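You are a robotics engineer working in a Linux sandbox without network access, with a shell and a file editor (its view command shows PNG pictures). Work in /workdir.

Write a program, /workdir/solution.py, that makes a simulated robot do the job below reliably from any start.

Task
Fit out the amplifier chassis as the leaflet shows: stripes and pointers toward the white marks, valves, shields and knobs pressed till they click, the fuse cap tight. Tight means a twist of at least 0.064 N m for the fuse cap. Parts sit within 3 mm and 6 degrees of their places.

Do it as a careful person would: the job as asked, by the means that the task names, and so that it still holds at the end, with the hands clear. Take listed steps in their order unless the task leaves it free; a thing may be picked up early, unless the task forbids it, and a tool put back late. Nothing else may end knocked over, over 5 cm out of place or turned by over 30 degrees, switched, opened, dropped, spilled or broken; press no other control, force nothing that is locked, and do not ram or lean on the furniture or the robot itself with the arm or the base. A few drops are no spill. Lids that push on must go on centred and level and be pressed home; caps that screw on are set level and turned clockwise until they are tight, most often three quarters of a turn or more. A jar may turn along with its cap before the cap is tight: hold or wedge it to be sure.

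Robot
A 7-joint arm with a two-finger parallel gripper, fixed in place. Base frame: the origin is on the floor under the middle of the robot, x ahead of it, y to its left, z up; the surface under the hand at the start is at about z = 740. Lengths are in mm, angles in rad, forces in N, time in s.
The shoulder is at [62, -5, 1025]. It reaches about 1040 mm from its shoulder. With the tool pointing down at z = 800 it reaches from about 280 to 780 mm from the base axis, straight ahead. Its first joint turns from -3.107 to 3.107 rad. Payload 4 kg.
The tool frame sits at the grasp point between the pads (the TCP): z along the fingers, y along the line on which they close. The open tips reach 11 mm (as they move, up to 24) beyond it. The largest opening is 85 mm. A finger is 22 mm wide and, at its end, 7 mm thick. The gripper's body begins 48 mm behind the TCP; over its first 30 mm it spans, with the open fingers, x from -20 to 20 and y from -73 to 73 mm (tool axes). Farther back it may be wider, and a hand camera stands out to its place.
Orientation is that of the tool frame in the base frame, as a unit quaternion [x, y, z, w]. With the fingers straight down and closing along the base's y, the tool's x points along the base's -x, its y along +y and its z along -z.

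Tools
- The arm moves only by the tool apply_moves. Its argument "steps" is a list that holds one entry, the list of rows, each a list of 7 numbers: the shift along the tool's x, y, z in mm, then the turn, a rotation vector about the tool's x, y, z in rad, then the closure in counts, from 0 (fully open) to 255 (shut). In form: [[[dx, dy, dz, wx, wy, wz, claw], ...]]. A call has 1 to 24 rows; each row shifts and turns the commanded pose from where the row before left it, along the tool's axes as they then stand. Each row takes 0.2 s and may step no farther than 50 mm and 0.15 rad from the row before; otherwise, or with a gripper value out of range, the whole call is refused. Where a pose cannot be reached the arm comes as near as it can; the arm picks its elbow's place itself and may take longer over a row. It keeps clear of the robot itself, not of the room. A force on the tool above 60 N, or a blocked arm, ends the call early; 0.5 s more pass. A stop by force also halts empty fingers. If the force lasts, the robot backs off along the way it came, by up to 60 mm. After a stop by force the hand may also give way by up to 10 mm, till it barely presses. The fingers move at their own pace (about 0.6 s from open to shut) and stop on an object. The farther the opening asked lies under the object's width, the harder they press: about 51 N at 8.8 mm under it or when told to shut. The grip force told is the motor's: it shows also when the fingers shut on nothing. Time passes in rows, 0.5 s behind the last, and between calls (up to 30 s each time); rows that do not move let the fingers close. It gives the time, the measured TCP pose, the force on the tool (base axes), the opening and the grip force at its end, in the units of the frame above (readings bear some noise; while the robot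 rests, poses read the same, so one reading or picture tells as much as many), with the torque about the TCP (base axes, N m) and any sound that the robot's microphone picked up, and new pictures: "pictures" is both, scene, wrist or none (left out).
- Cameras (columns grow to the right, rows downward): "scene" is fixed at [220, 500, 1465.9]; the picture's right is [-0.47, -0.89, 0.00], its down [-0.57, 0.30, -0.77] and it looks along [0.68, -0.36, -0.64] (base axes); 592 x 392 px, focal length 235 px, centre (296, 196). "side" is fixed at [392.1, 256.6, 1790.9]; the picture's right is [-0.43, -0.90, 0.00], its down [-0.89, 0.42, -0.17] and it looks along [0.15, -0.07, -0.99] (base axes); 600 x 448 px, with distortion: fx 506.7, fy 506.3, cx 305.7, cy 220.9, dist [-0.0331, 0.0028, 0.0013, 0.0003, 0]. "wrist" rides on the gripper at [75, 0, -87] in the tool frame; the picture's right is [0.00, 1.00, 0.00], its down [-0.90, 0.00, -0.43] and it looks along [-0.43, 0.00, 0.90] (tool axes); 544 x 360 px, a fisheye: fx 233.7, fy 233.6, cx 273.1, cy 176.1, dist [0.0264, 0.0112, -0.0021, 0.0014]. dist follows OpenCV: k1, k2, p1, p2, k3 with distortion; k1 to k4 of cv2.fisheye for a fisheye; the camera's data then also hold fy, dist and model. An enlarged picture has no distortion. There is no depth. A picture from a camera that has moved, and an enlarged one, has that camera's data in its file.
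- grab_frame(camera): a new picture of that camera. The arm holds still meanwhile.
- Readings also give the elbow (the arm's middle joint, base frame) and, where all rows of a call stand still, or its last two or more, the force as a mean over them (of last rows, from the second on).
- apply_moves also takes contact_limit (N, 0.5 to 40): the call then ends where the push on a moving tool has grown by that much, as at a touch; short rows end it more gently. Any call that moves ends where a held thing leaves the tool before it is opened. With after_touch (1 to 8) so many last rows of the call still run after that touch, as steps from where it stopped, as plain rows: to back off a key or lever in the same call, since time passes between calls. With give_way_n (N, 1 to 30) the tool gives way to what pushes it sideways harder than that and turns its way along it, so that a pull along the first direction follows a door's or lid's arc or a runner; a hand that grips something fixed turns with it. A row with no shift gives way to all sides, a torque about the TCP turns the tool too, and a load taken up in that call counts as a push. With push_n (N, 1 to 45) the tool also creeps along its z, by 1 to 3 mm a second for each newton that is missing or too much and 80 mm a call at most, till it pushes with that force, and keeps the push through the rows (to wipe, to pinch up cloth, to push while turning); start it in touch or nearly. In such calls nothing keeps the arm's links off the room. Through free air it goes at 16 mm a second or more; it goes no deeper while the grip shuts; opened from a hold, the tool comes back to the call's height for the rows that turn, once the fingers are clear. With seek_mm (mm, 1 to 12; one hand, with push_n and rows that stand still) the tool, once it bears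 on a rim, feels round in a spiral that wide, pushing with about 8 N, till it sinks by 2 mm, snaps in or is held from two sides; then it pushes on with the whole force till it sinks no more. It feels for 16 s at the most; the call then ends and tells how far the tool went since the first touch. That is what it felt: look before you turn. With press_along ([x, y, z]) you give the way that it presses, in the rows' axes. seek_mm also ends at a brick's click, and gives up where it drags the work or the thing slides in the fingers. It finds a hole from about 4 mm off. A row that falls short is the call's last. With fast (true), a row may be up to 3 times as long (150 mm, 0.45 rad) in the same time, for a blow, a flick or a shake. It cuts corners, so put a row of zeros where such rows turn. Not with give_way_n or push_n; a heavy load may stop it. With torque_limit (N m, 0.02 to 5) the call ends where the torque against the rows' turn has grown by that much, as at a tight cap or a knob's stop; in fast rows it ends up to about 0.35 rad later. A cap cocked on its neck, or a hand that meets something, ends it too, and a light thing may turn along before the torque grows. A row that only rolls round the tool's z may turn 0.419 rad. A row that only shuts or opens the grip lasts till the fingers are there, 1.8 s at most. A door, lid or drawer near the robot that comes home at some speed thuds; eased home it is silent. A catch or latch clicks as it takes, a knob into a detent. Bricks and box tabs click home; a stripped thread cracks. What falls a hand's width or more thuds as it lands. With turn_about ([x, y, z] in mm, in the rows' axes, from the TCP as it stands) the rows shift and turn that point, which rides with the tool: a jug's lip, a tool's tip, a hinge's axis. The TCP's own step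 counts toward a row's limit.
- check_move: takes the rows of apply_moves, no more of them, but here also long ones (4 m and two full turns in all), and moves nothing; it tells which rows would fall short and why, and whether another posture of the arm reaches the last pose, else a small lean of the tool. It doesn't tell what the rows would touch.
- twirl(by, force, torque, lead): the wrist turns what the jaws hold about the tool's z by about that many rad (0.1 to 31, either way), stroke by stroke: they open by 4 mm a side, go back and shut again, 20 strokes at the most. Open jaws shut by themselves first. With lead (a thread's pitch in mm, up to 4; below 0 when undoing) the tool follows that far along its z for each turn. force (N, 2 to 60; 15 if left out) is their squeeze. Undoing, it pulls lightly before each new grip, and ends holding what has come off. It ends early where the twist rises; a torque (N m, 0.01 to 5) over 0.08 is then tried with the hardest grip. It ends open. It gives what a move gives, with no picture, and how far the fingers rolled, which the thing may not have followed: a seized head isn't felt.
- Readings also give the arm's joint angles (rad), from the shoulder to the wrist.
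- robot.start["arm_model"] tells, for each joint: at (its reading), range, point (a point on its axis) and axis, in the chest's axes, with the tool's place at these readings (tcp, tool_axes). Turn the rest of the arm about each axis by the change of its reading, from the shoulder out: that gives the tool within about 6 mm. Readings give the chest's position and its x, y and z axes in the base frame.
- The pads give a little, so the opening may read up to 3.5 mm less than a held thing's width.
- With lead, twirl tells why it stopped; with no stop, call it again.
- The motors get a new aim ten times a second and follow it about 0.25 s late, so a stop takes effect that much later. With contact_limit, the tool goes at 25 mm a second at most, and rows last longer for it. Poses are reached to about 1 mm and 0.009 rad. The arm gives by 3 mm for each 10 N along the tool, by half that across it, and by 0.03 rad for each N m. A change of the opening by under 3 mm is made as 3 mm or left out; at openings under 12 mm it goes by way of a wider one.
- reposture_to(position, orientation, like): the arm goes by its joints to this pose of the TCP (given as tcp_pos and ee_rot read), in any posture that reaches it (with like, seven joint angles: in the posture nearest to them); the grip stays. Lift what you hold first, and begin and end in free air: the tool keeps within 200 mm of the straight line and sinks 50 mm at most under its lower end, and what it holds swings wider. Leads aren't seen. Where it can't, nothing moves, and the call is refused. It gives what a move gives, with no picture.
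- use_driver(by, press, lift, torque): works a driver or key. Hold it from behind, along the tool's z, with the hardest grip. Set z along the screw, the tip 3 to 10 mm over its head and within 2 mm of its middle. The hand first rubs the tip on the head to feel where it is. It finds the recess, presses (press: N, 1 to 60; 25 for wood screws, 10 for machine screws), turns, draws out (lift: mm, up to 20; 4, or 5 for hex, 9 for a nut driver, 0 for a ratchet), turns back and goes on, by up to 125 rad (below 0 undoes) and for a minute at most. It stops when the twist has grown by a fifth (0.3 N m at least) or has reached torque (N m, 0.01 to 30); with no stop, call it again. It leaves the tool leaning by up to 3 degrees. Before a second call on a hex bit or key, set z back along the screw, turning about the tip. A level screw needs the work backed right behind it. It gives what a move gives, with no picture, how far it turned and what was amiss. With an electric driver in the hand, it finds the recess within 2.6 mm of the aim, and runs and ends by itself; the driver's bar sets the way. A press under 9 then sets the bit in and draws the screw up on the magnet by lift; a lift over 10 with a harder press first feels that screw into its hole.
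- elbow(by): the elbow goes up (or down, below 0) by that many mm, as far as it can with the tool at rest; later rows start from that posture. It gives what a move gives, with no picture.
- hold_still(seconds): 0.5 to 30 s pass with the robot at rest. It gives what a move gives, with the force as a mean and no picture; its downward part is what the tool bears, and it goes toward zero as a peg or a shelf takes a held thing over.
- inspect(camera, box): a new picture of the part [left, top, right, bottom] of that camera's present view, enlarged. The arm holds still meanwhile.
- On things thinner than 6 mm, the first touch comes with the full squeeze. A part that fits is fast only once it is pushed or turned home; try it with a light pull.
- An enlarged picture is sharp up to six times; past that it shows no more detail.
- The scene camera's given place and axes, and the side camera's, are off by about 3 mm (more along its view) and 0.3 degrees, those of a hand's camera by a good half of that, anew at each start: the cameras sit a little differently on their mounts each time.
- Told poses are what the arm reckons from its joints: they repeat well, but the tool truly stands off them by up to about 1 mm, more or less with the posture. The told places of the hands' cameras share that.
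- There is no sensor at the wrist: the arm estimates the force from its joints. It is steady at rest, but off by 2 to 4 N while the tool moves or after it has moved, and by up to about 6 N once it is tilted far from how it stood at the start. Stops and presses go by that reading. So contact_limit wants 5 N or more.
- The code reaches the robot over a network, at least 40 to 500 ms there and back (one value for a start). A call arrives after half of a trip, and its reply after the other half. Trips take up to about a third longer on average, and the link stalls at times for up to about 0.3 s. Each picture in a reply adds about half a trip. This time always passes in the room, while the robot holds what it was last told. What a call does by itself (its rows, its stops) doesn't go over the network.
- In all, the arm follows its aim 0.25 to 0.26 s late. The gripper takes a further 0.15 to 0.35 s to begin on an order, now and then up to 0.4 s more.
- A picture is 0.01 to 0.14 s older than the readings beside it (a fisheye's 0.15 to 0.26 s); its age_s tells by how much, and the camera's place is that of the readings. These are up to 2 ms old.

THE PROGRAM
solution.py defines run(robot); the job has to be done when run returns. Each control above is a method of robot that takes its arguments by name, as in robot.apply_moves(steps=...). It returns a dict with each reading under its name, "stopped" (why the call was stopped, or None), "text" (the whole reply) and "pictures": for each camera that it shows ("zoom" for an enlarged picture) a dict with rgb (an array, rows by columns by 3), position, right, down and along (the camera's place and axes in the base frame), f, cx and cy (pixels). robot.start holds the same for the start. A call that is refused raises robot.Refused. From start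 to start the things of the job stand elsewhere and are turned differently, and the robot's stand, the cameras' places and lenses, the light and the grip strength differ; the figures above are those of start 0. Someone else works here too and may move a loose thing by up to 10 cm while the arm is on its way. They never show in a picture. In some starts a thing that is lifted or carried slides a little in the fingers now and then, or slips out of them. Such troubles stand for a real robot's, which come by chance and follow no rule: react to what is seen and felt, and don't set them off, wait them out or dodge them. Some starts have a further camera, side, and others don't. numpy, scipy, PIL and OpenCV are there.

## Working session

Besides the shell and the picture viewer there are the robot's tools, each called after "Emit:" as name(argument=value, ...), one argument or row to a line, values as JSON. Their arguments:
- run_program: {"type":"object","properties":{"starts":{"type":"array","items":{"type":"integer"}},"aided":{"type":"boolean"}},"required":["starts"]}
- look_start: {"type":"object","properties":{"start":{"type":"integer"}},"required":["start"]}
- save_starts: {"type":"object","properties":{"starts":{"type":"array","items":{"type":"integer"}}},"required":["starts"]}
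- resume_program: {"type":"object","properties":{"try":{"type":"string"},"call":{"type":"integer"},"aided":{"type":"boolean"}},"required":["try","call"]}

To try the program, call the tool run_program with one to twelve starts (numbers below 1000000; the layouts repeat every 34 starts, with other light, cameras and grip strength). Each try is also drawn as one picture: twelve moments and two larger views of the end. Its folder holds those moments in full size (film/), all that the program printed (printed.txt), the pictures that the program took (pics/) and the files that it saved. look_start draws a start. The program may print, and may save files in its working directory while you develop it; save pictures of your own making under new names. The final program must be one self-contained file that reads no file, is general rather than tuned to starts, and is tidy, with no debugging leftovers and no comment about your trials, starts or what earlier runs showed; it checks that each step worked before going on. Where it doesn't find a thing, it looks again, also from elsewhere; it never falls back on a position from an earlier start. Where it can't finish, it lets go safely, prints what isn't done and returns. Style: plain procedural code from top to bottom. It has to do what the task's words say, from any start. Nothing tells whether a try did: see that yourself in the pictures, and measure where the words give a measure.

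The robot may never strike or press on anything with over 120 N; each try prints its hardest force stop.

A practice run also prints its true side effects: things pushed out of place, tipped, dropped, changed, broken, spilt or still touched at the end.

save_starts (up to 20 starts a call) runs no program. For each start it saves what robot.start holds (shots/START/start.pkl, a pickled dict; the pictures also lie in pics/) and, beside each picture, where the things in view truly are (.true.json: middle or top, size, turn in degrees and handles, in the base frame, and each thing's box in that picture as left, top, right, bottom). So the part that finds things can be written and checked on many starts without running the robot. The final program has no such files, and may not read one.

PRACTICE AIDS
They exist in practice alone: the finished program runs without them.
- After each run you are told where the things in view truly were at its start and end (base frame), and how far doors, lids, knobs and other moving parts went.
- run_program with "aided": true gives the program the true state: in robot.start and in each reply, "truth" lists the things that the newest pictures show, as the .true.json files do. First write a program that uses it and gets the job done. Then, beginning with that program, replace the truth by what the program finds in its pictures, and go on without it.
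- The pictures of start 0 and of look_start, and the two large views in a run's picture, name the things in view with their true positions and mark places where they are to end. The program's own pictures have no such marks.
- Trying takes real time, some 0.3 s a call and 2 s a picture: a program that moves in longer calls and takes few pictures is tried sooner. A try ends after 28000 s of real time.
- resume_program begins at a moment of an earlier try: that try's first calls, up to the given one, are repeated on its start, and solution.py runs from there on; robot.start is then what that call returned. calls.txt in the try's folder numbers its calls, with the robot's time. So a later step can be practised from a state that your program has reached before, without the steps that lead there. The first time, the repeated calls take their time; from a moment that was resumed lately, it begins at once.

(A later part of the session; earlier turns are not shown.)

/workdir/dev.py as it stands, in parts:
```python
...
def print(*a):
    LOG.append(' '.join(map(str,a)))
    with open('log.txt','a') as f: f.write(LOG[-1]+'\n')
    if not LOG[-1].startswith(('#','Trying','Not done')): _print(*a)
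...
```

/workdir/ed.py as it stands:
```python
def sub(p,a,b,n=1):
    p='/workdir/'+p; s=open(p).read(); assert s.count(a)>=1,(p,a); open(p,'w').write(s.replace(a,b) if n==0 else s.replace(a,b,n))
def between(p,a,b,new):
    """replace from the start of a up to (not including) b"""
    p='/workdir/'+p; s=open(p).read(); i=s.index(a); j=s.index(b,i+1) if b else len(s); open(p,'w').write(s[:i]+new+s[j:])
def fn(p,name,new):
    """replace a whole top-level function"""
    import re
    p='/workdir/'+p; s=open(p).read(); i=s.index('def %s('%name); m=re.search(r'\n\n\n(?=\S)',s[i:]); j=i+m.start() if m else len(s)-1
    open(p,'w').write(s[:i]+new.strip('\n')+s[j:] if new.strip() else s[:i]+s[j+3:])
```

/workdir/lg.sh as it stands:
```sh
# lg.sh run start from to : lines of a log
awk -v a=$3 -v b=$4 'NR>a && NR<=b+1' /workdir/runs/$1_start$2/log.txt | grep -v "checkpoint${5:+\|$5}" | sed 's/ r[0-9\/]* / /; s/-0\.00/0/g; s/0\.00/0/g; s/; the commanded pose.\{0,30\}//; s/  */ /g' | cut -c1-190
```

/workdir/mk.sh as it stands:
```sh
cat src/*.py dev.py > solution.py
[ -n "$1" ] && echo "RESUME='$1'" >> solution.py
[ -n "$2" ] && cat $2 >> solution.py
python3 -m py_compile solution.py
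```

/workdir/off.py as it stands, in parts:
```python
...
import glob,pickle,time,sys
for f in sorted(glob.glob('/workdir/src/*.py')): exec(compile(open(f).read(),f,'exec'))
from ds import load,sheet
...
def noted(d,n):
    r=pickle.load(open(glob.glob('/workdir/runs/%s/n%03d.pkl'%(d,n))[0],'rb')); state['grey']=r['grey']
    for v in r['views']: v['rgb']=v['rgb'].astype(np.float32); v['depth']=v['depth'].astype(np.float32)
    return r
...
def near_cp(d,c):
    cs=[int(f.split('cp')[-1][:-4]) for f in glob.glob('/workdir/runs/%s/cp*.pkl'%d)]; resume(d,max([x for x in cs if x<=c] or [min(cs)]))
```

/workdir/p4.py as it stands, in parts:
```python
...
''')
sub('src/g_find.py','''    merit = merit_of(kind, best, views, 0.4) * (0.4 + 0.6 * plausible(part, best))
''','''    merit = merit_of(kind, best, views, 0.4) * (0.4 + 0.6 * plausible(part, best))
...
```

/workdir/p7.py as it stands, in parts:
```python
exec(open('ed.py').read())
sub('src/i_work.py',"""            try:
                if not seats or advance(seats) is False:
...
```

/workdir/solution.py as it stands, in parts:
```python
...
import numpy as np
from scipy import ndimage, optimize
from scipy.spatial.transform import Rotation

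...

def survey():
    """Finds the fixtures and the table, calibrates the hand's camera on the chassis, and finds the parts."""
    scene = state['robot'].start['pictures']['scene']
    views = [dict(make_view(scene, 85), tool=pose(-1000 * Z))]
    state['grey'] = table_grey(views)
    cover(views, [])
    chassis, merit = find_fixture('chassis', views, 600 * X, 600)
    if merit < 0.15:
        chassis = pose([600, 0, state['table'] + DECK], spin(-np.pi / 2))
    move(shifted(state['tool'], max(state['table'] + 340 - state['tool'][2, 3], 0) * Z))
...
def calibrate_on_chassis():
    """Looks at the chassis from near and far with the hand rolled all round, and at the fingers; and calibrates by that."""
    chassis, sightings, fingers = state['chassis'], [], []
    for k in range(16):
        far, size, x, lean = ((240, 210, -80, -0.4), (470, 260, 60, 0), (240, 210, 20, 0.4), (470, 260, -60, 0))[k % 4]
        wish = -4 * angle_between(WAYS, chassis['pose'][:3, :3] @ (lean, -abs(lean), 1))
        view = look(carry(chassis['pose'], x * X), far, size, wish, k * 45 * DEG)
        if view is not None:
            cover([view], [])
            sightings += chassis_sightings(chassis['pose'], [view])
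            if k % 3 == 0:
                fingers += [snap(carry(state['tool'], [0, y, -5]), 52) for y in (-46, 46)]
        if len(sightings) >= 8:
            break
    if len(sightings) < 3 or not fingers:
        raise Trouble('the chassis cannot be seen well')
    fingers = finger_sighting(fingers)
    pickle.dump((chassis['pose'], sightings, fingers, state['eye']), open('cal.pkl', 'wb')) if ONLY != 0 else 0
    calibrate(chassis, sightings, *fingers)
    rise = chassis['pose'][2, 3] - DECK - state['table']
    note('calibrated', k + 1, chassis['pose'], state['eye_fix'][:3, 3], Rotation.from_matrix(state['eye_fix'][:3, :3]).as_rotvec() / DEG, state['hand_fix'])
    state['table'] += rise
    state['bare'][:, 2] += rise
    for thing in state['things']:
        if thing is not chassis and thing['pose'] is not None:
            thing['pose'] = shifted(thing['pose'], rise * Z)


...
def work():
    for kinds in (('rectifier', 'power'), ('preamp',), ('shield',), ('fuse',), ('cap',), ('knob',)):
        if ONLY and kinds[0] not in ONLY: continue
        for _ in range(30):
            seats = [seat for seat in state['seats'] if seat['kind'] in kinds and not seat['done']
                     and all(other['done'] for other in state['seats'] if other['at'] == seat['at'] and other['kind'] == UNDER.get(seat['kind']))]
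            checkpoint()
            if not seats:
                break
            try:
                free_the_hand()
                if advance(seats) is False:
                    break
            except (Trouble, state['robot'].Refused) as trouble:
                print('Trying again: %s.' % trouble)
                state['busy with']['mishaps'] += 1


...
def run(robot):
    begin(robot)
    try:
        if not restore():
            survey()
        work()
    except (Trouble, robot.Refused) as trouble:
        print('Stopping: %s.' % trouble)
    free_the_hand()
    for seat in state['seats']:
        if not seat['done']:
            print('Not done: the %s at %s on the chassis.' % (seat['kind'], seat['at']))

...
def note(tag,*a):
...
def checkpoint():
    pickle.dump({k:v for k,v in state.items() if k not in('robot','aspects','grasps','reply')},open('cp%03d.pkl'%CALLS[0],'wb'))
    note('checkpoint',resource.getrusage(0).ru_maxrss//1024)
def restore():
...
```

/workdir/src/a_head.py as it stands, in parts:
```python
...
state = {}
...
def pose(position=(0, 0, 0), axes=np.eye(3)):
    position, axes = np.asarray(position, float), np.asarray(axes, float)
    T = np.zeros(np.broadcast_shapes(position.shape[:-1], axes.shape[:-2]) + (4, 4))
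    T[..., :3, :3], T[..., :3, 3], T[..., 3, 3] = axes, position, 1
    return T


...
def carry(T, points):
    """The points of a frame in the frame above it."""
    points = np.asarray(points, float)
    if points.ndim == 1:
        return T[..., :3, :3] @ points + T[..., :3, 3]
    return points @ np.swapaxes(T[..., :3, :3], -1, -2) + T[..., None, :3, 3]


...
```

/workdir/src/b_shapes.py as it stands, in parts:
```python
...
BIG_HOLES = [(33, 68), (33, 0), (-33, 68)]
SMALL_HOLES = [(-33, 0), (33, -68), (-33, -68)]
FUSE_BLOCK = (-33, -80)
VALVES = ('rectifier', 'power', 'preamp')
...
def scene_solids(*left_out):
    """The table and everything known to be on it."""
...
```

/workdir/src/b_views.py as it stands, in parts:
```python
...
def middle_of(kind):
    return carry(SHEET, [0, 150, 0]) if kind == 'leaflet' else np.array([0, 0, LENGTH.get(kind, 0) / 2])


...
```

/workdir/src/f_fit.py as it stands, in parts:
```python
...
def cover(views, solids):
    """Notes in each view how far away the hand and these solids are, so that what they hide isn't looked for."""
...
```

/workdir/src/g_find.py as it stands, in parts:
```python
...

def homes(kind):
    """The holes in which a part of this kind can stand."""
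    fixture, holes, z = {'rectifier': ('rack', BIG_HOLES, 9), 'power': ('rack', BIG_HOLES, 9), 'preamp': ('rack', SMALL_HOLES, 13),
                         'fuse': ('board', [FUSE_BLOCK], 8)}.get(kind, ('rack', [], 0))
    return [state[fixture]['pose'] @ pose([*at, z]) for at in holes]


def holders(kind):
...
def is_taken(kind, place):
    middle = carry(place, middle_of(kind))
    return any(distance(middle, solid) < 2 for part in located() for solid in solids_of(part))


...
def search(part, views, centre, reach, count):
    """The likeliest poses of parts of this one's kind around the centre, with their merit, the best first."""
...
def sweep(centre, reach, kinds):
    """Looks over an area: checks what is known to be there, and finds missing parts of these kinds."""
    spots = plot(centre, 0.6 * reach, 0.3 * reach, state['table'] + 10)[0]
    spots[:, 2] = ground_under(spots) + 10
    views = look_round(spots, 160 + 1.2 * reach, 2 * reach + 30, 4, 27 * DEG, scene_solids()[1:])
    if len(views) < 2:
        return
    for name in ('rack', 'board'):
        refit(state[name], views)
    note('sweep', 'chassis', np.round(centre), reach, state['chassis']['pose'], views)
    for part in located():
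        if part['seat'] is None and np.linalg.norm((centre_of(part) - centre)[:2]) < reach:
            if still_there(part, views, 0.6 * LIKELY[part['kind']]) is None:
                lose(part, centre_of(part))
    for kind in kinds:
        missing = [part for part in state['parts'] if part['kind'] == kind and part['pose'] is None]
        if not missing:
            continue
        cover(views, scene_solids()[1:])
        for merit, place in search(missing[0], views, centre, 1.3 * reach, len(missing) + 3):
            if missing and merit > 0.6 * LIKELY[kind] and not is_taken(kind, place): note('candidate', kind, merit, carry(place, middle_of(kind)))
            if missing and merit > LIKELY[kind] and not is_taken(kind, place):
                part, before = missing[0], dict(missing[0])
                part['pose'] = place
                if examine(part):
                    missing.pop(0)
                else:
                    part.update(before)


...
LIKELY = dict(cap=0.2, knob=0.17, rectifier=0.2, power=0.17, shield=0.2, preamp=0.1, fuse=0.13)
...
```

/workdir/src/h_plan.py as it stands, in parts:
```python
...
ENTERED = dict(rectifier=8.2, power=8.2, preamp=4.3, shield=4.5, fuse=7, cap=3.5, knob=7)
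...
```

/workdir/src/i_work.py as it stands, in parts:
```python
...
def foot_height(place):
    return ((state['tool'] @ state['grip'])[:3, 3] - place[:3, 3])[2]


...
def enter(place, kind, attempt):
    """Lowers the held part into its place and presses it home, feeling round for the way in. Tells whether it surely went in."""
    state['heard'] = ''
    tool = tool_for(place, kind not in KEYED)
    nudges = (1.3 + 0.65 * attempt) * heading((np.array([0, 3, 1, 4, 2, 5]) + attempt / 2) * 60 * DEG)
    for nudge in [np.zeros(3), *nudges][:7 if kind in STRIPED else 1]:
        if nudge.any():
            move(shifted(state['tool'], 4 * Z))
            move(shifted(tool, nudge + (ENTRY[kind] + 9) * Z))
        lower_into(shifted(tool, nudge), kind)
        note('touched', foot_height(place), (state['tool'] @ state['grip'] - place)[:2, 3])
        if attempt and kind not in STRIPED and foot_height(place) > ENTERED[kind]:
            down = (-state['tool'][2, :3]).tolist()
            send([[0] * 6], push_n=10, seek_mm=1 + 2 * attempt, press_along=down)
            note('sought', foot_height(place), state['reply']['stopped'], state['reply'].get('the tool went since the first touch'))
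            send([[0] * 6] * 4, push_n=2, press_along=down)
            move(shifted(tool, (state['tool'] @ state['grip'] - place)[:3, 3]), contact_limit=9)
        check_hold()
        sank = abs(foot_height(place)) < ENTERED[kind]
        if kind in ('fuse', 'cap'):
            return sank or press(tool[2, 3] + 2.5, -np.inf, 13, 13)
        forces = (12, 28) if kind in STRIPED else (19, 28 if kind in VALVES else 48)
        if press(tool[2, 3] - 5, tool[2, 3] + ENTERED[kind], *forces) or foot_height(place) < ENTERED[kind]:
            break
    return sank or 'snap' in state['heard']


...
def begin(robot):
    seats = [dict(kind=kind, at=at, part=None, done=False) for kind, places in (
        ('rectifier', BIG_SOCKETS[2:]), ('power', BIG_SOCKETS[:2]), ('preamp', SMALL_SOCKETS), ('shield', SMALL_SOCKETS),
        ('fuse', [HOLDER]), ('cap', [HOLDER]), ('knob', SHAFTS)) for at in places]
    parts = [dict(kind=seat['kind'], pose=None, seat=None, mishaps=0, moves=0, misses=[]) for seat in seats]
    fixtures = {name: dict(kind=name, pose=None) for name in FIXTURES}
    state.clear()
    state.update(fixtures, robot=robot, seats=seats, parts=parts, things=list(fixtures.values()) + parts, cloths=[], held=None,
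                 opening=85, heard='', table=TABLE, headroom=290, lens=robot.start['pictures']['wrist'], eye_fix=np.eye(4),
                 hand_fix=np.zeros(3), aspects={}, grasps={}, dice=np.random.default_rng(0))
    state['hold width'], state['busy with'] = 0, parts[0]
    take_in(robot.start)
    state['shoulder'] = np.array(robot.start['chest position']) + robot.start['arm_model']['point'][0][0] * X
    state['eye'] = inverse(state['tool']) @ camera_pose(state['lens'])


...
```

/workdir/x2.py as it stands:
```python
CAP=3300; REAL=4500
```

```bash
cd /workdir; echo 246; grep -E "plan preamp|plan shield|height|touched" runs/028_start246/log.txt | sed -n 10,30p | sed -E 's/ r[0-9]+\/[0-9]+//; s/-?0\.00/0/g' | cut -c1-140; echo 245; grep -B7 -A3 "STOP" runs/028_start245/log.txt | sed -E 's/ r[0-9]+\/[0-9]+//; s/-?0\.00/0/g' | cut -c1-200
```

```text
246
#103 c279 t569 plan preamp 2.19 0,33 <0.0 5.9 47.5 z(0 -0.26 -0.97) yaw90.0> -80,-35
#109 c297 t595 touched 8.04 [ 0.21 -0.03]
#114 c302 t601 height True snap <1.5 -0.1 -0.2 z(0 0.01 1.00) yaw-0.2>
#116 c306 t605 plan preamp 2.19 9,33 <-4.2 -4.2 47.5 z(0.18 0.18 -0.97) yaw-135.0> -24,-35
#122 c325 t633 touched 8.37 [-0.05  0.4 ]
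#127 c330 t638 height True snap <-0.4 0.1 0.5 z(0 0 1.00) yaw0.2>
#130 c334 t643 plan shield 1.08 0,86 <0.0 13.7 34.9 z(0 -0.71 -0.71) yaw90.0> -136,-35
#136 c357 t684 touched 5.95 [-0.16 -0.21]
#141 c362 t690 height True snap <0.0 -0.1 -5.5 z(0.01 0 1.00) yaw120.0>
#143 c366 t695 plan shield 0.94 5,113 <-21.0 5.6 58.0 z(0.84 -0.22 -0.50) yaw165.0> None
#151 c397 t762 plan shield 1.70 0,36 <0.0 0.8 56.1 z(0 -0.26 -0.97) yaw90.0> -24,-35
#157 c416 t794 touched 7.19 [0.22 1.2 ]
#162 c421 t799 height False  <0.1 -0.4 6.9 z(0 0 1.00) yaw30.2>
#166 c429 t810 touched 5.78 [ 0.05 -0.08]
#172 c437 t820 height True snap <1.2 -0.2 -1.3 z(0 0 1.00) yaw30.2>
#174 c441 t824 plan shield 0.89 2,126 <-10.7 18.6 25.2 z(0.48 -0.84 -0.26) yaw-60.0> None
#183 c475 t888 plan shield 2.71 6,290 <-14.0 0.0 29.3 z(0.50 0 0.87) yaw180.0> None
#192 c508 t967 plan shield 0.68 6,61 <-14.0 0.0 67.7 z(0.50 0 -0.87) yaw180.0> -80,-35
#198 c531 t1012 touched 0.89 [0.52 0.86]
#202 c535 t1016 height True snap <-0.0 1.2 -1.3 z(0 -0.01 1.00) yaw-15.1>
#211 c559 t1047 touched 0.74 [-0.01 -0.83]
245
#207 c590 t1245 sweep chassis [ 394. -334.  739.] 120 <573.7 67.5 786.1 z(0 0 1.00) yaw-88.2>
#208 c590 t1245 candidate shield 0.57 [ 403.54 -349.1   752.74]
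#209 c597 t1265 examine shield 0.68 <375.8 -366.0 752.8 z(0.85 0.52 0.01) yaw121.3>
#210 c597 t1265 ends 0.43 [ 0.81 -0.03  0.01  0.04  0.06  0.07] [ 0.6  -0.75 -0.59 -0.76  0.59  0.36]
#211 c597 t1265 plan shield 0.60 0,61 <0.0 14.0 67.7 z(0 -0.50 -0.87) yaw90.0> -80,-35
#212 c602 t1279 still there shield 0.70 1.07 <375.3 -365.9 753.7 z(0.86 0.52 0) yaw121.1>
#213 c608 t1287 gripped shield 27.20 27.40
#214 c610 t1288 STOP reposture_to the held thing left the tool; the commanded pose is now the measured one [ 451.5 -345.2  880.9] [-0.6  1.7 -7.9] [-0.29  1.13  0.05  1.    0.73  1.75 -2.36]
Trying again: the shield slipped out of the fingers.
#216 c610 t1290 checkpoint 437
#217 c620 t1312 refit board 0.70 <-0.3 -0.0 0.1 z(0 0 1.00) yaw0.0>
--
#272 c745 t1532 tighten 0 1.27 <0.0 0.0 28.4 z(0 0 -1.00) yaw-135.0>
#273 c748 t1539 still there cap 0.77 1.24 <542.8 -76.5 806.6 z(0 0 1.00) yaw-84.7>
#274 c754 t1602 twirl 12.25 the twist at the wrist rose to the torque asked for None
#275 c756 t1604 checkpoint 437
#276 c756 t1604 checkpoint 437
#277 c757 t1605 plan knob 1.20 0,123 <0.0 11.5 36.0 z(0 -0.26 -0.97) yaw90.0> 90,-35
#278 c761 t1618 still there knob 0.69 0.61 <565.0 -199.7 746.7 z(0 0 1.00) yaw68.0>
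#279 c767 t1624 STOP apply_moves stopped in row 1: the force on the tool passed its limit at 60 N (the readings are from af [ 553.7 -196.3  783.8] [ 1.5 -0.6 -0.7] [-0.11  0.74  0.4   1.85  2.44 -0.41
#280 c767 t1626 gripped knob 10.40 9.40
#281 c769 t1627 REFUSED reposture_to it found no way there; nothing moved [-0.04  0.67  0.5   1.83  2.5  -0.52  0.56] [-0.04  0.7   0.25  1.53  1.26  0.46  0.31]
#282 c771 t1630 REFUSED reposture_to it found no way there; nothing moved [-0.04  0.68  0.38  1.69  1.76 -0.04  0.56] [-0.04  0.7   0.25  1.53  1.26  0.46  0.31]
```

```bash
cd /workdir; sh lg.sh 028 246 84 102 "chassis|checkpoint" | cut -c1-150; sh lg.sh 028 246 135 142 | cut -c1-150; echo 259; sh lg.sh 028 259 135 153 "chassis|checkpoint" | cut -c1-150;  sh lg.sh 028 259 272 293 "chassis|checkpoint" | cut -c1-150
```

```text
#84 c244 t519 lean 12 [-0.2 -0.3 -3. ] [-0.2, 0.1, 6.4] 
#85 c245 t520 lean 12 [-0.2 -0.4 -3.5] [-1.0, 0.0, 9.7] 
#86 c246 t522 lean 20 [ 0.1 0. -4.7] [-1.0, 0.0, 14.5] 
#87 c247 t523 lean 28 [-0.4 -0.3 -9.1] [1.6, -0.2, 13.9] snap
#88 c248 t524 height True snap <0.3 0.2 -0.2 z(0 0 1.00) yaw-0.0>
#91 c252 t528 plan preamp 2.19 0,32 <0.0 5.9 41.5 z(0 -0.26 -0.97) yaw90.0> -136,-35
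#92 c256 t539 still there preamp 0.33 1.02 <541.9 342.2 750.9 z(-0.01 0 1.00) yaw3.8>
#93 c262 t547 gripped preamp 20.90 20.80
#94 c266 t553 grip preamp [0.23 0.23 0.16] 0 49.43 <0.0 -0.2 0.8 z(0 0 1.00) yaw0.0> <541.9 244.2 825.8 z(0 0 1.00) yaw-91.3>
#95 c267 t553 chassis [0.63] [0.53] [-0.16 0.04 -0.06] <573.0 106.3 785.6 z(0 0 1.00) yaw-91.5>
#96 c270 t557 poised [-0.28 0.42 11.2 ]
#97 c271 t559 touched 6.02 [-0.77 -1.67]
#98 c272 t560 lean 12 [-0.1 0.2 -1.4] [-1.1, -3.0, 7.8] 
#99 c273 t562 lean 20 [ 0.3 0.4 -3.2] [-1.4, -2.8, 12.7] 
#100 c274 t563 lean 20 [ 0.5 0.3 -6.4] [-2.8, -2.6, 12.2] snap
#101 c275 t564 height True snap <1.6 -0.6 -0.3 z(-0.01 0.01 1.00) yaw0.2>
#135 c356 t682 poised [-0.36 -0.61 17.24]
#136 c357 t684 touched 5.95 [-0.16 -0.21]
#137 c358 t686 lean 12 [-0.2 0.2 -0.3] [-1.7, -1.8, 12.5] 
#138 c359 t687 lean 20 [-1. 0.6 -0.9] [-2.3, -2.4, 16.9] 
#139 c360 t688 lean 28 [-1.6 1.2 -1.7] [-4.0, -2.0, 24.8] 
#140 c361 t689 lean 36 [ 0. 0. -11.4] [3.4, -2.0, 13.4] snap
#141 c362 t690 height True snap <0.0 -0.1 -5.5 z(0.01 0 1.00) yaw120.0>
259
#135 c378 t799 lean 20 [-0. -0.2 -0.2] [-2.9, -1.9, 19.6] 
#136 c380 t801 grip preamp [0.31 0.23 0.18] 0 88.98 <0.1 -0.0 0.0 z(0 0 1.00) yaw0.0> <626.2 -31.9 792.7 z(0 0 1.00) yaw0.2>
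#137 c380 t801 height False <0.1 0.5 6.8 z(0 0 1.00) yaw90.1>
#138 c382 t803 grip preamp [0.29 0.34 0.17] 1 78.71 <8.6 5.3 3.4 z(-0.20 -0.12 0.97) yaw-0.7> <634.3 -26.4 825.5 z(-0.20 -0.12 0.97) yaw-0.6>
#139 c383 t803 chassis [0.31] [0.53] [0.9 1.3 0.13] <660.8 -55.6 785.7 z(0 0 1.00) yaw-89.9>
#140 c386 t808 poised [-0.56 -0.22 11.01]
#141 c387 t809 touched 9.42 [ 0.42 -0.47]
#142 c388 t819 sought 3.64 stopped in row 1: it sank and bears again, or is held from two sides
#143 c391 t823 lean 12 [-0.6 0.3 -0.6] [-1.4, -1.6, 8.9] 
#144 c392 t824 lean 20 [-0.7 0.4 -0.6] [-2.5, -1.5, 15.0] 
#145 c393 t826 lean 28 [-0.9 0.2 -0.8] [-5.2, -1.3, 22.0] 
#146 c394 t827 lean 36 [-0.8 0.3 -0.7] [-4.8, -0.4, 26.3] 
#147 c395 t828 lean 44 [-0.8 0.2 -0.8] [-4.4, -0.4, 32.4] 
#148 c396 t830 height True <7.9 -1.2 3.5 z(0 0 1.00) yaw90.0>
#150 c407 t849 examine preamp 0.06 <626.3 -32.2 775.0 z(0.01 0.01 1.00) yaw-90.2>
Trying again: the preamp does not sit right.
#153 c417 t874 sweep chassis [626. -32. 739.] 120 <659.5 -54.7 785.5 z(0 0 1.00) yaw-89.9>
#272 c746 t1579 sits <-0.3 0.2 0.9 z(0 0 1.00) yaw84.9>
#273 c746 t1579 tighten 0 1.34 <0.0 0.0 28.4 z(0 0 -1.00) yaw-120.0>
#274 c749 t1586 still there cap 0.75 0.66 <624.5 -198.0 806.4 z(0 0 1.00) yaw-5.0>
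#275 c755 t1658 twirl 11.96 the twist at the wrist rose to the torque asked for None
#278 c758 t1662 plan knob 0.03 0,122 <0.0 14.5 39.0 z(0 -0.26 -0.97) yaw90.0> 36,-35
#279 c763 t1675 still there knob 0.64 0.43 <578.5 -259.7 743.6 z(0 0.37 0.93) yaw110.6>
#280 c768 t1683 gripped knob 9.90 9.40
#281 c772 t1690 REFUSED reposture_to it found no way there; nothing moved [-0.54 0.67 -0.36 1.34 -1.83 -0.11 0.21] [-0.4 0.77 -0.23 1.06 -1.23 0.57 0.
#282 c775 t1694 REFUSED reposture_to it found no way there; nothing moved [-0.41 0.78 -0.26 1.06 -1.21 0.56 0.21] [-0.14 0.99 0. 0.48 0.04 1.92 0.15]
#283 c779 t1702 grip knob [0.08 0.38 0.32] 3 55.62 <0.1 -1.3 -1.2 z(0 -0.12 0.99) yaw-0.0> <622.1 -89.7 834.8 z(-0.12 0 0.99) yaw-89.9>
#284 c780 t1702 chassis [0.42] [0.28] [-0.85 0.02 0. ] <659.6 -53.9 785.5 z(0 0 1.00) yaw-89.9>
Trying again: the knob has shifted too far in the fingers.
#287 c793 t1731 examine knob 0.50 <427.8 -159.6 739.8 z(0.01 -0.01 1.00) yaw-106.2>
#288 c794 t1733 plan knob 1.47 0,123 <0.0 11.5 36.0 z(0 -0.26 -0.97) yaw90.0> 90,-35
#289 c798 t1740 still there knob 0 0.03 <643.4 -289.5 748.1 z(0 0 1.00) yaw17.8>
#290 c803 t1754 still there knob 0 0.17 <643.3 -289.7 748.1 z(0 0 1.00) yaw17.8>
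#291 c811 t1770 examine knob 0.03 <638.3 -276.9 757.9 z(0 -0.69 -0.72) yaw178.8>
Trying again: the knob is no longer where it was.
```

```bash
cd /workdir; export OMP_NUM_THREADS=1 OPENBLAS_NUM_THREADS=1; cat > p8.py <<'E'
exec(open('ed.py').read())
fn('src/g_find.py','homes','''
def homes(kind):
    """The holes in which a part of this kind can stand. The rack looks much the same either way round, so all of its holes count."""
    if kind == 'fuse':
        return [state['board']['pose'] @ pose([*FUSE_BLOCK, 8])]
    return [state['rack']['pose'] @ pose([*at, 13 if kind == 'preamp' else 9]) for at in BIG_HOLES + SMALL_HOLES if kind in VALVES]
''')
sub('src/g_find.py',"""        cover(views, scene_solids()[1:])
        for merit, place in search(""","""        cover(views, scene_solids()[1:])
        least = LIKELY[kind] * (1 if missing[0]['hunts'] < 2 else 0.7)
        for merit, place in search(""")
sub('src/g_find.py',"if missing and merit > LIKELY[kind] and not is_taken(kind, place):\n                part,","if missing and merit > least and not is_taken(kind, place):\n                part,")
sub('src/i_work.py',"        sank = abs(foot_height(place)) < ENTERED[kind]\n","        sank = abs(foot_height(place)) < ENTERED[kind] and np.linalg.norm((state['tool'] @ state['grip'] - place)[:2, 3]) < 5\n")
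sub('src/i_work.py',"pose=None, seat=None, mishaps=0, moves=0, misses=[])","pose=None, seat=None, hunts=0, mishaps=0, moves=0, misses=[])")
E
python3 p8.py; grep -h "height True" runs/02[238]_*/log.txt | sed -E 's/.*<([-0-9.]+) ([-0-9.]+) .*/\1 \2/' | awk '{d=sqrt($1*$1+$2*$2); if(d>2.5) printf "%.1f ", d} END{print "of",NR}'
cat > t37.py <<'E'
exec(open('off.py').read())
for d,c,n in (('028_start258',230,7),('028_start255',230,None),('028_start246',230,None),('023_start207',230,None)):
    near_cp(d,c)
    if n is None: n=int([l for l in open('runs/%s/log.txt'%d) if ' sweep ' in l][0].split()[0][1:])
    V=noted(d,n)['views']
    for p in state['parts']: p['pose']=None; p['seat']=None
    print(d)
    for kind in VALVES:
        ps=[p for p in state['parts'] if p['kind']==kind]; cover(V,scene_solids()[1:])
        found=[(m,pl) for m,pl in search(ps[0],V,state['rack']['pose'][:3,3],170,len(ps)+3)]
        out=[]
        for m,pl in found:
            if m>0.7*LIKELY[kind] and not is_taken(kind,pl):
                out.append('%.2f%s'%(m,np.round(carry(pl,middle_of(kind))).astype(int).tolist()))
                if ps: ps.pop(0)['pose']=pl
        print('  ',kind,*out)
E
timeout 550 python3 t37.py
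```

```text
2.6 2.5 3.3 3.6 2.5 2.7 3.1 8.0 of 275
028_start258
   rectifier 0.35[678, 443, 800]
   power 0.42[678, 510, 793] 0.38[610, 443, 793] 0.14[658, 553, 757]
   preamp 0.39[542, 443, 783] 0.33[542, 509, 782] 0.27[610, 509, 783] 0.18[678, 547, 760] 0.15[703, 548, 755] 0.14[724, 506, 769] 0.11[596, 392, 758]
028_start255
   rectifier 0.36[677, 342, 801]
   power 0.40[609, 342, 794] 0.38[677, 408, 794]
   preamp 0.42[541, 342, 783] 0.38[541, 408, 783] 0.37[609, 408, 783] 0.12[676, 445, 760] 0.12[658, 448, 752] 0.07[561, 293, 750]
028_start246
   rectifier 0.46[678, 342, 800] 0.17[610, 343, 801]
   power 0.45[610, 343, 792] 0.41[679, 408, 792] 0.18[678, 248, 771] 0.12[697, 402, 774]
   preamp 0.40[542, 343, 781] 0.34[542, 409, 781] 0.31[610, 409, 781] 0.12[715, 401, 774] 0.11[478, 209, 770] 0.10[686, 450, 749]
023_start207
   rectifier 0.62[571, -191, 801] 0.18[572, -257, 801]
   power 0.51[571, -257, 793] 0.45[639, -191, 793] 0.15[612, -138, 755] 0.14[578, -137, 755]
   preamp 0.42[707, -257, 782] 0.41[707, -191, 782] 0.31[591, -134, 750] 0.13[670, -130, 749]
```

```bash
cd /workdir; export OMP_NUM_THREADS=1 OPENBLAS_NUM_THREADS=1; cat > final.py <<'E'
"""Builds the tidy program (final_solution.py) from src/."""
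import glob,re,ast
text=''.join(open(f).read() for f in sorted(glob.glob('/workdir/src/*.py')))
out=[]
for line in text.split('\n'):
    s=line.strip()
    if s.startswith(('note(','checkpoint()','pickle.dump(','if ONLY')) or re.match(r'if .*: note\(',s): continue
    out.append(line)
text='\n'.join(out).replace("        if not restore():\n            survey()\n","        survey()\n")
tree=ast.parse(text)
for w in ('note','ONLY','pickle','checkpoint','restore','open('): 
    hits=[l for l in text.split('\n') if re.search(r'\b'+re.escape(w),l) and 'is_open' not in l]
    if hits: print(w,hits)
defined=[n.name for n in tree.body if isinstance(n,ast.FunctionDef)]+[t.id for n in tree.body if isinstance(n,ast.Assign) for x in n.targets for t in ast.walk(x) if isinstance(t,ast.Name)]
used=[n.id for n in ast.walk(tree) if isinstance(n,ast.Name) and isinstance(n.ctx,ast.Load)]
print('unused:',[d for d in defined if d not in used and d!='run'])
import builtins
for f in tree.body:
    if isinstance(f,ast.FunctionDef):
        st={n.id for n in ast.walk(f) if isinstance(n,ast.Name) and isinstance(n.ctx,ast.Store)}; ld={n.id for n in ast.walk(f) if isinstance(n,ast.Name) and isinstance(n.ctx,ast.Load)}
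        args={a.arg for n in ast.walk(f) if isinstance(n,ast.arguments) for a in n.args+[x for x in (n.vararg,n.kwarg) if x]}
        inner={n.name for n in ast.walk(f) if isinstance(n,(ast.FunctionDef,ast.ExceptHandler))}
        if (st|args)-ld-{'_'}: print('unused in',f.name,(st|args)-ld-{'_'})
        miss=ld-st-args-inner-set(defined)-set(dir(builtins))-{'np','cv2','ndimage','optimize','Rotation','Trouble'}
        if miss: print('UNDEFINED in',f.name,miss)
open('/workdir/final_solution.py','w').write(text); print(len(text.split('\n')),'lines; longest',max(map(len,text.split('\n'))))
E
python3 final.py; rm -f STOP; sh mk.sh "" x2.py; rm -rf src_bak_029; cp -r src src_bak_029
```

```text
unused: ['project']
UNDEFINED in lathe {'x', 'y'}
unused in carry_out {'merit'}
2144 lines; longest 149
```

Emit:
run_program(
  starts=[260,262,263,264,266,267,268,269],
)

```text
start 260: the program ran to its end; ended at 1773 s after 900 calls; force stops 0; side effects: wj fuse cap on the floor; picture: runs/029_start260/film.png
truly, at the start (base frame, mm): amplifier chassis middle [660.0, 45.0, 789.0], turned -90.0 degrees; cartridge fuse middle [580.0, -202.0, 764.0], turned -90.0 degrees; power valve middle [660.0, 292.0, 793.0], turned -90.0 degrees; power valve middle [728.0, 358.0, 793.0], turned -90.0 degrees; rectifier valve middle [728.0, 292.0, 800.0], turned -90.0 degrees; preamp valve middle [660.0, 358.0, 783.0], turned -90.0 degrees; valve shield middle [701.0, -177.0, 761.0], turned 94.0 degrees; preamp valve middle [592.0, 358.0, 783.0], turned -90.0 degrees; valve shield middle [783.0, -257.0, 759.0], turned 0.0 degrees; preamp valve middle [636.0, 235.0, 750.0], turned -110.0 degrees; valve shield middle [620.0, -232.0, 761.0], turned -84.0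 degrees; pointer knob middle [574.0, -277.0, 758.0], turned 147.0 degrees; pointer knob middle [602.0, -152.0, 750.0], turned -167.0 degrees; fuse cap middle [702.0, -325.0, 749.0], turned 176.0 degrees; valve rack middle [660.0, 325.0, 750.0], turned -90.0 degrees
truly, at the end (base frame, mm): amplifier chassis middle [660.0, 45.0, 789.0], turned -90.0 degrees; cartridge fuse middle [625.0, -98.0, 802.0], turned -89.0 degrees; power valve middle [701.0, 47.0, 831.0], turned -90.0 degrees; power valve middle [701.0, 108.0, 831.0], turned -90.0 degrees; rectifier valve middle [702.0, -16.0, 839.0], turned -90.0 degrees; preamp valve middle [625.0, 125.0, 818.0], turned -163.0 degrees; valve shield middle [625.0, 125.0, 819.0], turned 147.0 degrees; preamp valve middle [624.0, 181.0, 818.0], turned -175.0 degrees; valve shield middle [625.0, 181.0, 819.0], turned 167.0 degrees; preamp valve middle [625.0, 68.0, 818.0], turned 31.0 degrees; valve shield middle [625.0, 69.0, 819.0], turned -106.0 degrees; pointer knob middle [622.0, -45.0, 798.0], turned -90.0 degrees; pointer knob middle [622.0, 9.0, 798.0], turned -90.0 degrees; fuse cap middle [689.0, -802.0, 14.0], turned -22.0 degrees; shield board middle [660.0, -235.0, 749.0], turned -90.0 degrees; amplifier leaflet middle [912.0, 134.0, 873.0], turned -87.0 degrees
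open: cap t1773

start 262: the program ran to its end; ended at 1389 s after 660 calls; force stops 0; side effects: none; picture: runs/029_start262/film.png
truly, at the start (base frame, mm): amplifier chassis middle [610.0, 145.0, 789.0], turned -90.0 degrees; power valve middle [585.0, 333.0, 783.0], turned 109.0 degrees; power valve middle [678.0, 458.0, 793.0], turned -90.0 degrees; rectifier valve middle [678.0, 392.0, 800.0], turned -90.0 degrees; preamp valve middle [610.0, 458.0, 783.0], turned -90.0 degrees; valve shield middle [674.0, -274.0, 754.0], turned 87.0 degrees; preamp valve middle [542.0, 458.0, 783.0], turned -90.0 degrees; valve shield middle [677.0, -68.0, 761.0], turned 90.0 degrees; preamp valve middle [542.0, 392.0, 783.0], turned -90.0 degrees; valve shield middle [636.0, -121.0, 761.0], turned 55.0 degrees; pointer knob middle [625.0, -58.0, 754.0], turned -34.0 degrees; pointer knob middle [696.0, -139.0, 758.0], turned 141.0 degrees; fuse cap middle [526.0, -220.0, 749.0], turned 1.0 degrees; valve rack middle [610.0, 425.0, 750.0], turned -90.0 degrees
truly, at the end (base frame, mm): amplifier chassis middle [610.0, 145.0, 789.0], turned -90.0 degrees; power valve middle [652.0, 147.0, 831.0], turned -90.0 degrees; power valve middle [652.0, 208.0, 831.0], turned -90.0 degrees; rectifier valve middle [652.0, 84.0, 839.0], turned -90.0 degrees; preamp valve middle [575.0, 169.0, 818.0], turned -87.0 degrees; valve shield middle [575.0, 225.0, 819.0], turned -106.0 degrees; preamp valve middle [575.0, 225.0, 818.0], turned -86.0 degrees; valve shield middle [575.0, 169.0, 819.0], turned 78.0 degrees; preamp valve middle [575.0, 281.0, 818.0], turned -178.0 degrees; valve shield middle [575.0, 281.0, 819.0], turned -177.0 degrees; pointer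 knob middle [572.0, 109.0, 798.0], turned -91.0 degrees; pointer knob middle [571.0, 55.0, 798.0], turned -90.0 degrees; fuse cap middle [575.0, 2.0, 813.0], turned -131.0 degrees; shield board middle [610.0, -135.0, 749.0], turned -90.0 degrees; amplifier leaflet middle [865.0, 111.0, 873.0], turned -88.0 degrees; valve rack middle [610.0, 425.0, 750.0], turned -90.0 degrees
open:  t1388

start 263: the program ran to its end; ended at 1407 s after 727 calls; force stops 0; side effects: none; picture: runs/029_start263/film.png
truly, at the start (base frame, mm): amplifier chassis middle [507.0, -451.0, 789.0], turned -133.0 degrees; power valve middle [673.0, -260.0, 793.0], turned -135.0 degrees; power valve middle [768.0, -262.0, 793.0], turned -135.0 degrees; rectifier valve middle [721.0, -308.0, 800.0], turned -135.0 degrees; preamp valve middle [603.0, -264.0, 750.0], turned -36.0 degrees; valve shield middle [289.0, -671.0, 761.0], turned -49.0 degrees; preamp valve middle [672.0, -165.0, 783.0], turned -135.0 degrees; valve shield middle [353.0, -728.0, 761.0], turned 37.0 degrees; preamp valve middle [625.0, -212.0, 783.0], turned -135.0 degrees; valve shield middle [306.0, -571.0, 761.0], turned 33.0 degrees; pointer knob middle [349.0, -646.0, 758.0], turned -37.0 degrees; pointer knob middle [253.0, -634.0, 758.0], turned -105.0 degrees; fuse cap middle [154.0, -602.0, 749.0], turned 94.0 degrees; shield board middle [301.0, -633.0, 749.0], turned -135.0 degrees
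truly, at the end (base frame, mm): amplifier chassis middle [507.0, -451.0, 789.0], turned -133.0 degrees; power valve middle [582.0, -434.0, 831.0], turned -133.0 degrees; power valve middle [539.0, -478.0, 831.0], turned -133.0 degrees; rectifier valve middle [496.0, -524.0, 839.0], turned -133.0 degrees; preamp valve middle [498.0, -409.0, 818.0], turned 95.0 degrees; valve shield middle [537.0, -369.0, 819.0], turned -167.0 degrees; preamp valve middle [537.0, -369.0, 818.0], turned 54.0 degrees; valve shield middle [498.0, -409.0, 819.0], turned 109.0 degrees; preamp valve middle [575.0, -328.0, 818.0], turned 83.0 degrees; valve shield middle [575.0, -328.0, 819.0], turned 107.0 degrees; pointer knob middle [455.0, -451.0, 798.0], turned -133.0 degrees; pointer knob middle [418.0, -490.0, 798.0], turned -133.0 degrees; fuse cap middle [384.0, -531.0, 813.0], turned -33.0 degrees; shield board middle [300.0, -633.0, 749.0], turned -135.0 degrees; amplifier leaflet middle [686.0, -601.0, 873.0], turned -140.0 degrees; valve rack middle [697.0, -237.0, 750.0], turned -135.0 degrees
open:  t1407

start 264: the program ran to its end; ended at 1697 s after 787 calls; force stops 0; side effects: none; picture: runs/029_start264/film.png
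truly, at the start (base frame, mm): amplifier chassis middle [601.0, 151.0, 789.0], turned -89.0 degrees; cartridge fuse middle [530.0, -102.0, 764.0], turned -90.0 degrees; power valve middle [610.0, 392.0, 793.0], turned -90.0 degrees; power valve middle [678.0, 458.0, 793.0], turned -90.0 degrees; rectifier valve middle [678.0, 392.0, 800.0], turned -90.0 degrees; preamp valve middle [610.0, 458.0, 783.0], turned -90.0 degrees; valve shield middle [636.0, -194.0, 761.0], turned -102.0 degrees; preamp valve middle [542.0, 458.0, 783.0], turned -90.0 degrees; valve shield middle [829.0, -173.0, 754.0], turned 5.0 degrees; preamp valve middle [551.0, 332.0, 750.0], turned -87.0 degrees; valve shield middle [492.0, -134.0, 760.0], turned -180.0 degrees; pointer knob middle [493.0, -42.0, 748.0], turned 151.0 degrees; pointer knob middle [607.0, -41.0, 748.0], turned 92.0 degrees; fuse cap middle [531.0, -226.0, 749.0], turned 24.0 degrees; valve rack middle [610.0, 425.0, 750.0], turned -90.0 degrees
truly, at the end (base frame, mm): amplifier chassis middle [601.0, 151.0, 789.0], turned -89.0 degrees; power valve middle [643.0, 154.0, 831.0], turned -89.0 degrees; power valve middle [641.0, 215.0, 831.0], turned -89.0 degrees; rectifier valve middle [644.0, 91.0, 839.0], turned -89.0 degrees; preamp valve middle [564.0, 286.0, 818.0], turned 177.0 degrees; valve shield middle [566.0, 174.0, 819.0], turned 137.0 degrees; preamp valve middle [565.0, 230.0, 818.0], turned -87.0 degrees; valve shield middle [565.0, 230.0, 819.0], turned 58.0 degrees; preamp valve middle [566.0, 174.0, 818.0], turned -23.0 degrees; valve shield middle [564.0, 286.0, 819.0], turned 124.0 degrees; pointer knob middle [565.0, 60.0, 798.0], turned -89.0 degrees; pointer knob middle [564.0, 114.0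, 798.0], turned -89.0 degrees; fuse cap middle [569.0, 7.0, 813.0], turned 96.0 degrees; amplifier leaflet middle [862.0, 148.0, 873.0], turned -88.0 degrees; shield board middle [610.0, -135.0, 749.0], turned -90.0 degrees; valve rack middle [610.0, 425.0, 750.0], turned -90.0 degrees
open:  t1696

start 266: the program ran to its end; ended at 1216 s after 658 calls; force stops 0; side effects: none; picture: runs/029_start266/film.png
truly, at the start (base frame, mm): amplifier chassis middle [623.0, 166.0, 789.0], turned 88.0 degrees; power valve middle [640.0, -92.0, 793.0], turned 90.0 degrees; power valve middle [572.0, -158.0, 793.0], turned 90.0 degrees; rectifier valve middle [572.0, -92.0, 800.0], turned 90.0 degrees; preamp valve middle [640.0, -158.0, 783.0], turned 90.0 degrees; valve shield middle [454.0, 432.0, 754.0], turned -15.0 degrees; preamp valve middle [708.0, -158.0, 783.0], turned 90.0 degrees; valve shield middle [575.0, 449.0, 761.0], turned -117.0 degrees; preamp valve middle [674.0, -33.0, 750.0], turned 68.0 degrees; valve shield middle [768.0, 436.0, 759.0], turned 0.0 degrees; pointer knob middle [624.0, 384.0, 758.0], turned 6.0 degrees; pointer knob middle [583.0, 374.0, 758.0], turned 16.0 degrees; fuse cap middle [609.0, 497.0, 757.0], turned -15.0 degrees; amplifier leaflet middle [392.0, 118.0, 873.0], turned 90.0 degrees
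truly, at the end (base frame, mm): amplifier chassis middle [623.0, 166.0, 789.0], turned 88.0 degrees; power valve middle [581.0, 165.0, 831.0], turned 88.0 degrees; power valve middle [579.0, 104.0, 831.0], turned 88.0 degrees; rectifier valve middle [583.0, 228.0, 839.0], turned 88.0 degrees; preamp valve middle [656.0, 86.0, 818.0], turned -176.0 degrees; valve shield middle [656.0, 85.0, 819.0], turned -136.0 degrees; preamp valve middle [654.0, 28.0, 818.0], turned 155.0 degrees; valve shield middle [658.0, 141.0, 819.0], turned -82.0 degrees; preamp valve middle [657.0, 141.0, 818.0], turned -168.0 degrees; valve shield middle [654.0, 29.0, 819.0], turned -78.0 degrees; pointer knob middle [663.0, 201.0, 798.0], turned 89.0 degrees; pointer knob middle [664.0, 255.0, 798.0], turned 88.0 degrees; fuse cap middle [662.0, 308.0, 813.0], turned -100.0 degrees; shield board middle [640.0, 435.0, 749.0], turned 90.0 degrees; amplifier leaflet middle [392.0, 118.0, 873.0], turned 90.0 degrees; valve rack middle [640.0, -125.0, 750.0], turned 90.0 degrees
open:  t1216

start 267: the program ran to its end; ended at 1778 s after 750 calls; force stops 0; side effects: none; picture: runs/029_start267/film.png
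truly, at the start (base frame, mm): amplifier chassis middle [610.0, 145.0, 789.0], turned -90.0 degrees; power valve middle [610.0, 392.0, 793.0], turned -90.0 degrees; power valve middle [678.0, 458.0, 793.0], turned -90.0 degrees; rectifier valve middle [678.0, 392.0, 800.0], turned -90.0 degrees; preamp valve middle [610.0, 458.0, 783.0], turned -90.0 degrees; valve shield middle [610.0, -295.0, 754.0], turned -116.0 degrees; preamp valve middle [542.0, 458.0, 783.0], turned -90.0 degrees; valve shield middle [676.0, -141.0, 761.0], turned -151.0 degrees; preamp valve middle [657.0, 337.0, 750.0], turned -107.0 degrees; valve shield middle [743.0, -46.0, 754.0], turned 43.0 degrees; pointer knob middle [703.0, -219.0, 750.0], turned 0.0 degrees; pointer knob middle [587.0, -216.0, 752.0], turned -18.0 degrees; fuse cap middle [591.0, -153.0, 757.0], turned -132.0 degrees; valve rack middle [610.0, 425.0, 750.0], turned -90.0 degrees; shield board middle [610.0, -135.0, 749.0], turned -90.0 degrees
truly, at the end (base frame, mm): amplifier chassis middle [610.0, 145.0, 789.0], turned -90.0 degrees; power valve middle [651.0, 147.0, 831.0], turned -90.0 degrees; power valve middle [652.0, 208.0, 831.0], turned -90.0 degrees; rectifier valve middle [651.0, 84.0, 838.0], turned -90.0 degrees; preamp valve middle [575.0, 280.0, 818.0], turned 171.0 degrees; valve shield middle [575.0, 169.0, 819.0], turned -162.0 degrees; preamp valve middle [574.0, 224.0, 818.0], turned 160.0 degrees; valve shield middle [575.0, 281.0, 819.0], turned 121.0 degrees; preamp valve middle [575.0, 169.0, 818.0], turned -131.0 degrees; valve shield middle [575.0, 225.0, 819.0], turned -17.0 degrees; pointer knob middle [571.0, 109.0, 798.0], turned -90.0 degrees; pointer knob middle [571.0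, 55.0, 798.0], turned -90.0 degrees; fuse cap middle [575.0, 2.0, 813.0], turned -106.0 degrees; amplifier leaflet middle [857.0, 203.0, 873.0], turned -90.0 degrees; shield board middle [610.0, -135.0, 749.0], turned -90.0 degrees; valve rack middle [610.0, 425.0, 750.0], turned -90.0 degrees
open:  t1778

start 268: the program ran to its end; ended at 1744 s after 850 calls; force stops 1, the hardest at 60 N; side effects: none; picture: runs/029_start268/film.png
truly, at the start (base frame, mm): amplifier chassis middle [544.0, 259.0, 789.0], turned -7.0 degrees; cartridge fuse middle [530.0, -52.0, 764.0], turned -90.0 degrees; power valve middle [610.0, 442.0, 793.0], turned -90.0 degrees; power valve middle [678.0, 508.0, 793.0], turned -90.0 degrees; rectifier valve middle [678.0, 442.0, 800.0], turned -90.0 degrees; preamp valve middle [610.0, 508.0, 783.0], turned -90.0 degrees; valve shield middle [489.0, 98.0, 754.0], turned 101.0 degrees; preamp valve middle [544.0, 378.0, 750.0], turned -119.0 degrees; valve shield middle [695.0, -118.0, 780.0], turned -90.0 degrees; preamp valve middle [542.0, 442.0, 783.0], turned -90.0 degrees; valve shield middle [569.0, -163.0, 759.0], turned -90.0 degrees; pointer knob middle [589.0, -31.0, 758.0], turned 84.0 degrees; pointer knob middle [493.0, -165.0, 752.0], turned -58.0 degrees; fuse cap middle [632.0, -113.0, 757.0], turned -68.0 degrees; shield board middle [610.0, -85.0, 749.0], turned -90.0 degrees
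truly, at the end (base frame, mm): amplifier chassis middle [544.0, 259.0, 789.0], turned -7.0 degrees; cartridge fuse middle [682.0, 207.0, 802.0], turned -7.0 degrees; power valve middle [487.0, 308.0, 831.0], turned -7.0 degrees; power valve middle [547.0, 300.0, 831.0], turned -7.0 degrees; rectifier valve middle [610.0, 293.0, 838.0], turned -7.0 degrees; preamp valve middle [460.0, 234.0, 818.0], turned -115.0 degrees; valve shield middle [516.0, 227.0, 819.0], turned 144.0 degrees; preamp valve middle [516.0, 226.0, 818.0], turned 68.0 degrees; valve shield middle [460.0, 234.0, 819.0], turned -67.0 degrees; preamp valve middle [404.0, 241.0, 818.0], turned 4.0 degrees; valve shield middle [405.0, 241.0, 819.0], turned 156.0 degrees; pointer knob middle [629.0, 210.0, 798.0], turned -7.0 degrees; pointer knob middle [575.0, 216.0, 798.0], turned -8.0 degrees; fuse cap middle [682.0, 207.0, 813.0], turned -35.0 degrees; valve rack middle [610.0, 475.0, 750.0], turned -90.0 degrees; amplifier leaflet middle [849.0, 334.0, 873.0], turned -87.0 degrees
open:  t1744

start 269: the program ran to its end; ended at 1736 s after 868 calls; force stops 0; side effects: none; picture: runs/029_start269/film.png
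truly, at the start (base frame, mm): amplifier chassis middle [695.0, 95.0, 789.0], turned -173.0 degrees; cartridge fuse middle [720.0, 302.0, 764.0], turned 90.0 degrees; power valve middle [637.0, -195.0, 793.0], turned 85.0 degrees; power valve middle [648.0, -109.0, 755.0], turned -46.0 degrees; rectifier valve middle [585.0, -108.0, 758.0], turned 114.0 degrees; preamp valve middle [702.0, -134.0, 750.0], turned 93.0 degrees; valve shield middle [555.0, 302.0, 780.0], turned 90.0 degrees; preamp valve middle [699.0, -267.0, 783.0], turned 85.0 degrees; valve shield middle [546.0, 349.0, 761.0], turned -173.0 degrees; preamp valve middle [695.0, -108.0, 750.0], turned 108.0 degrees; valve shield middle [683.0, 413.0, 759.0], turned 90.0 degrees; pointer knob middle [609.0, 356.0, 758.0], turned 177.0 degrees; pointer knob middle [678.0, 314.0, 758.0], turned -17.0 degrees; fuse cap middle [570.0, 427.0, 749.0], turned 75.0 degrees; amplifier leaflet middle [378.0, 154.0, 873.0], turned 88.0 degrees; valve rack middle [634.0, -227.0, 750.0], turned 85.0 degrees
truly, at the end (base frame, mm): amplifier chassis middle [695.0, 95.0, 789.0], turned -173.0 degrees; cartridge fuse middle [548.0, 112.0, 802.0], turned -173.0 degrees; power valve middle [702.0, 53.0, 831.0], turned -173.0 degrees; power valve middle [762.0, 61.0, 831.0], turned -173.0 degrees; rectifier valve middle [639.0, 46.0, 838.0], turned -173.0 degrees; preamp valve middle [714.0, 132.0, 818.0], turned 10.0 degrees; valve shield middle [825.0, 146.0, 819.0], turned -90.0 degrees; preamp valve middle [770.0, 139.0, 818.0], turned -95.0 degrees; valve shield middle [770.0, 139.0, 819.0], turned -138.0 degrees; preamp valve middle [825.0, 146.0, 818.0], turned -8.0 degrees; valve shield middle [714.0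, 132.0, 819.0], turned 151.0 degrees; pointer knob middle [601.0, 122.0, 798.0], turned -173.0 degrees; pointer knob middle [654.0, 128.0, 798.0], turned -173.0 degrees; fuse cap middle [548.0, 112.0, 813.0], turned -58.0 degrees; shield board middle [640.0, 335.0, 749.0], turned 90.0 degrees; amplifier leaflet middle [378.0, 154.0, 873.0], turned 88.0 degrees
open:  t1736
```

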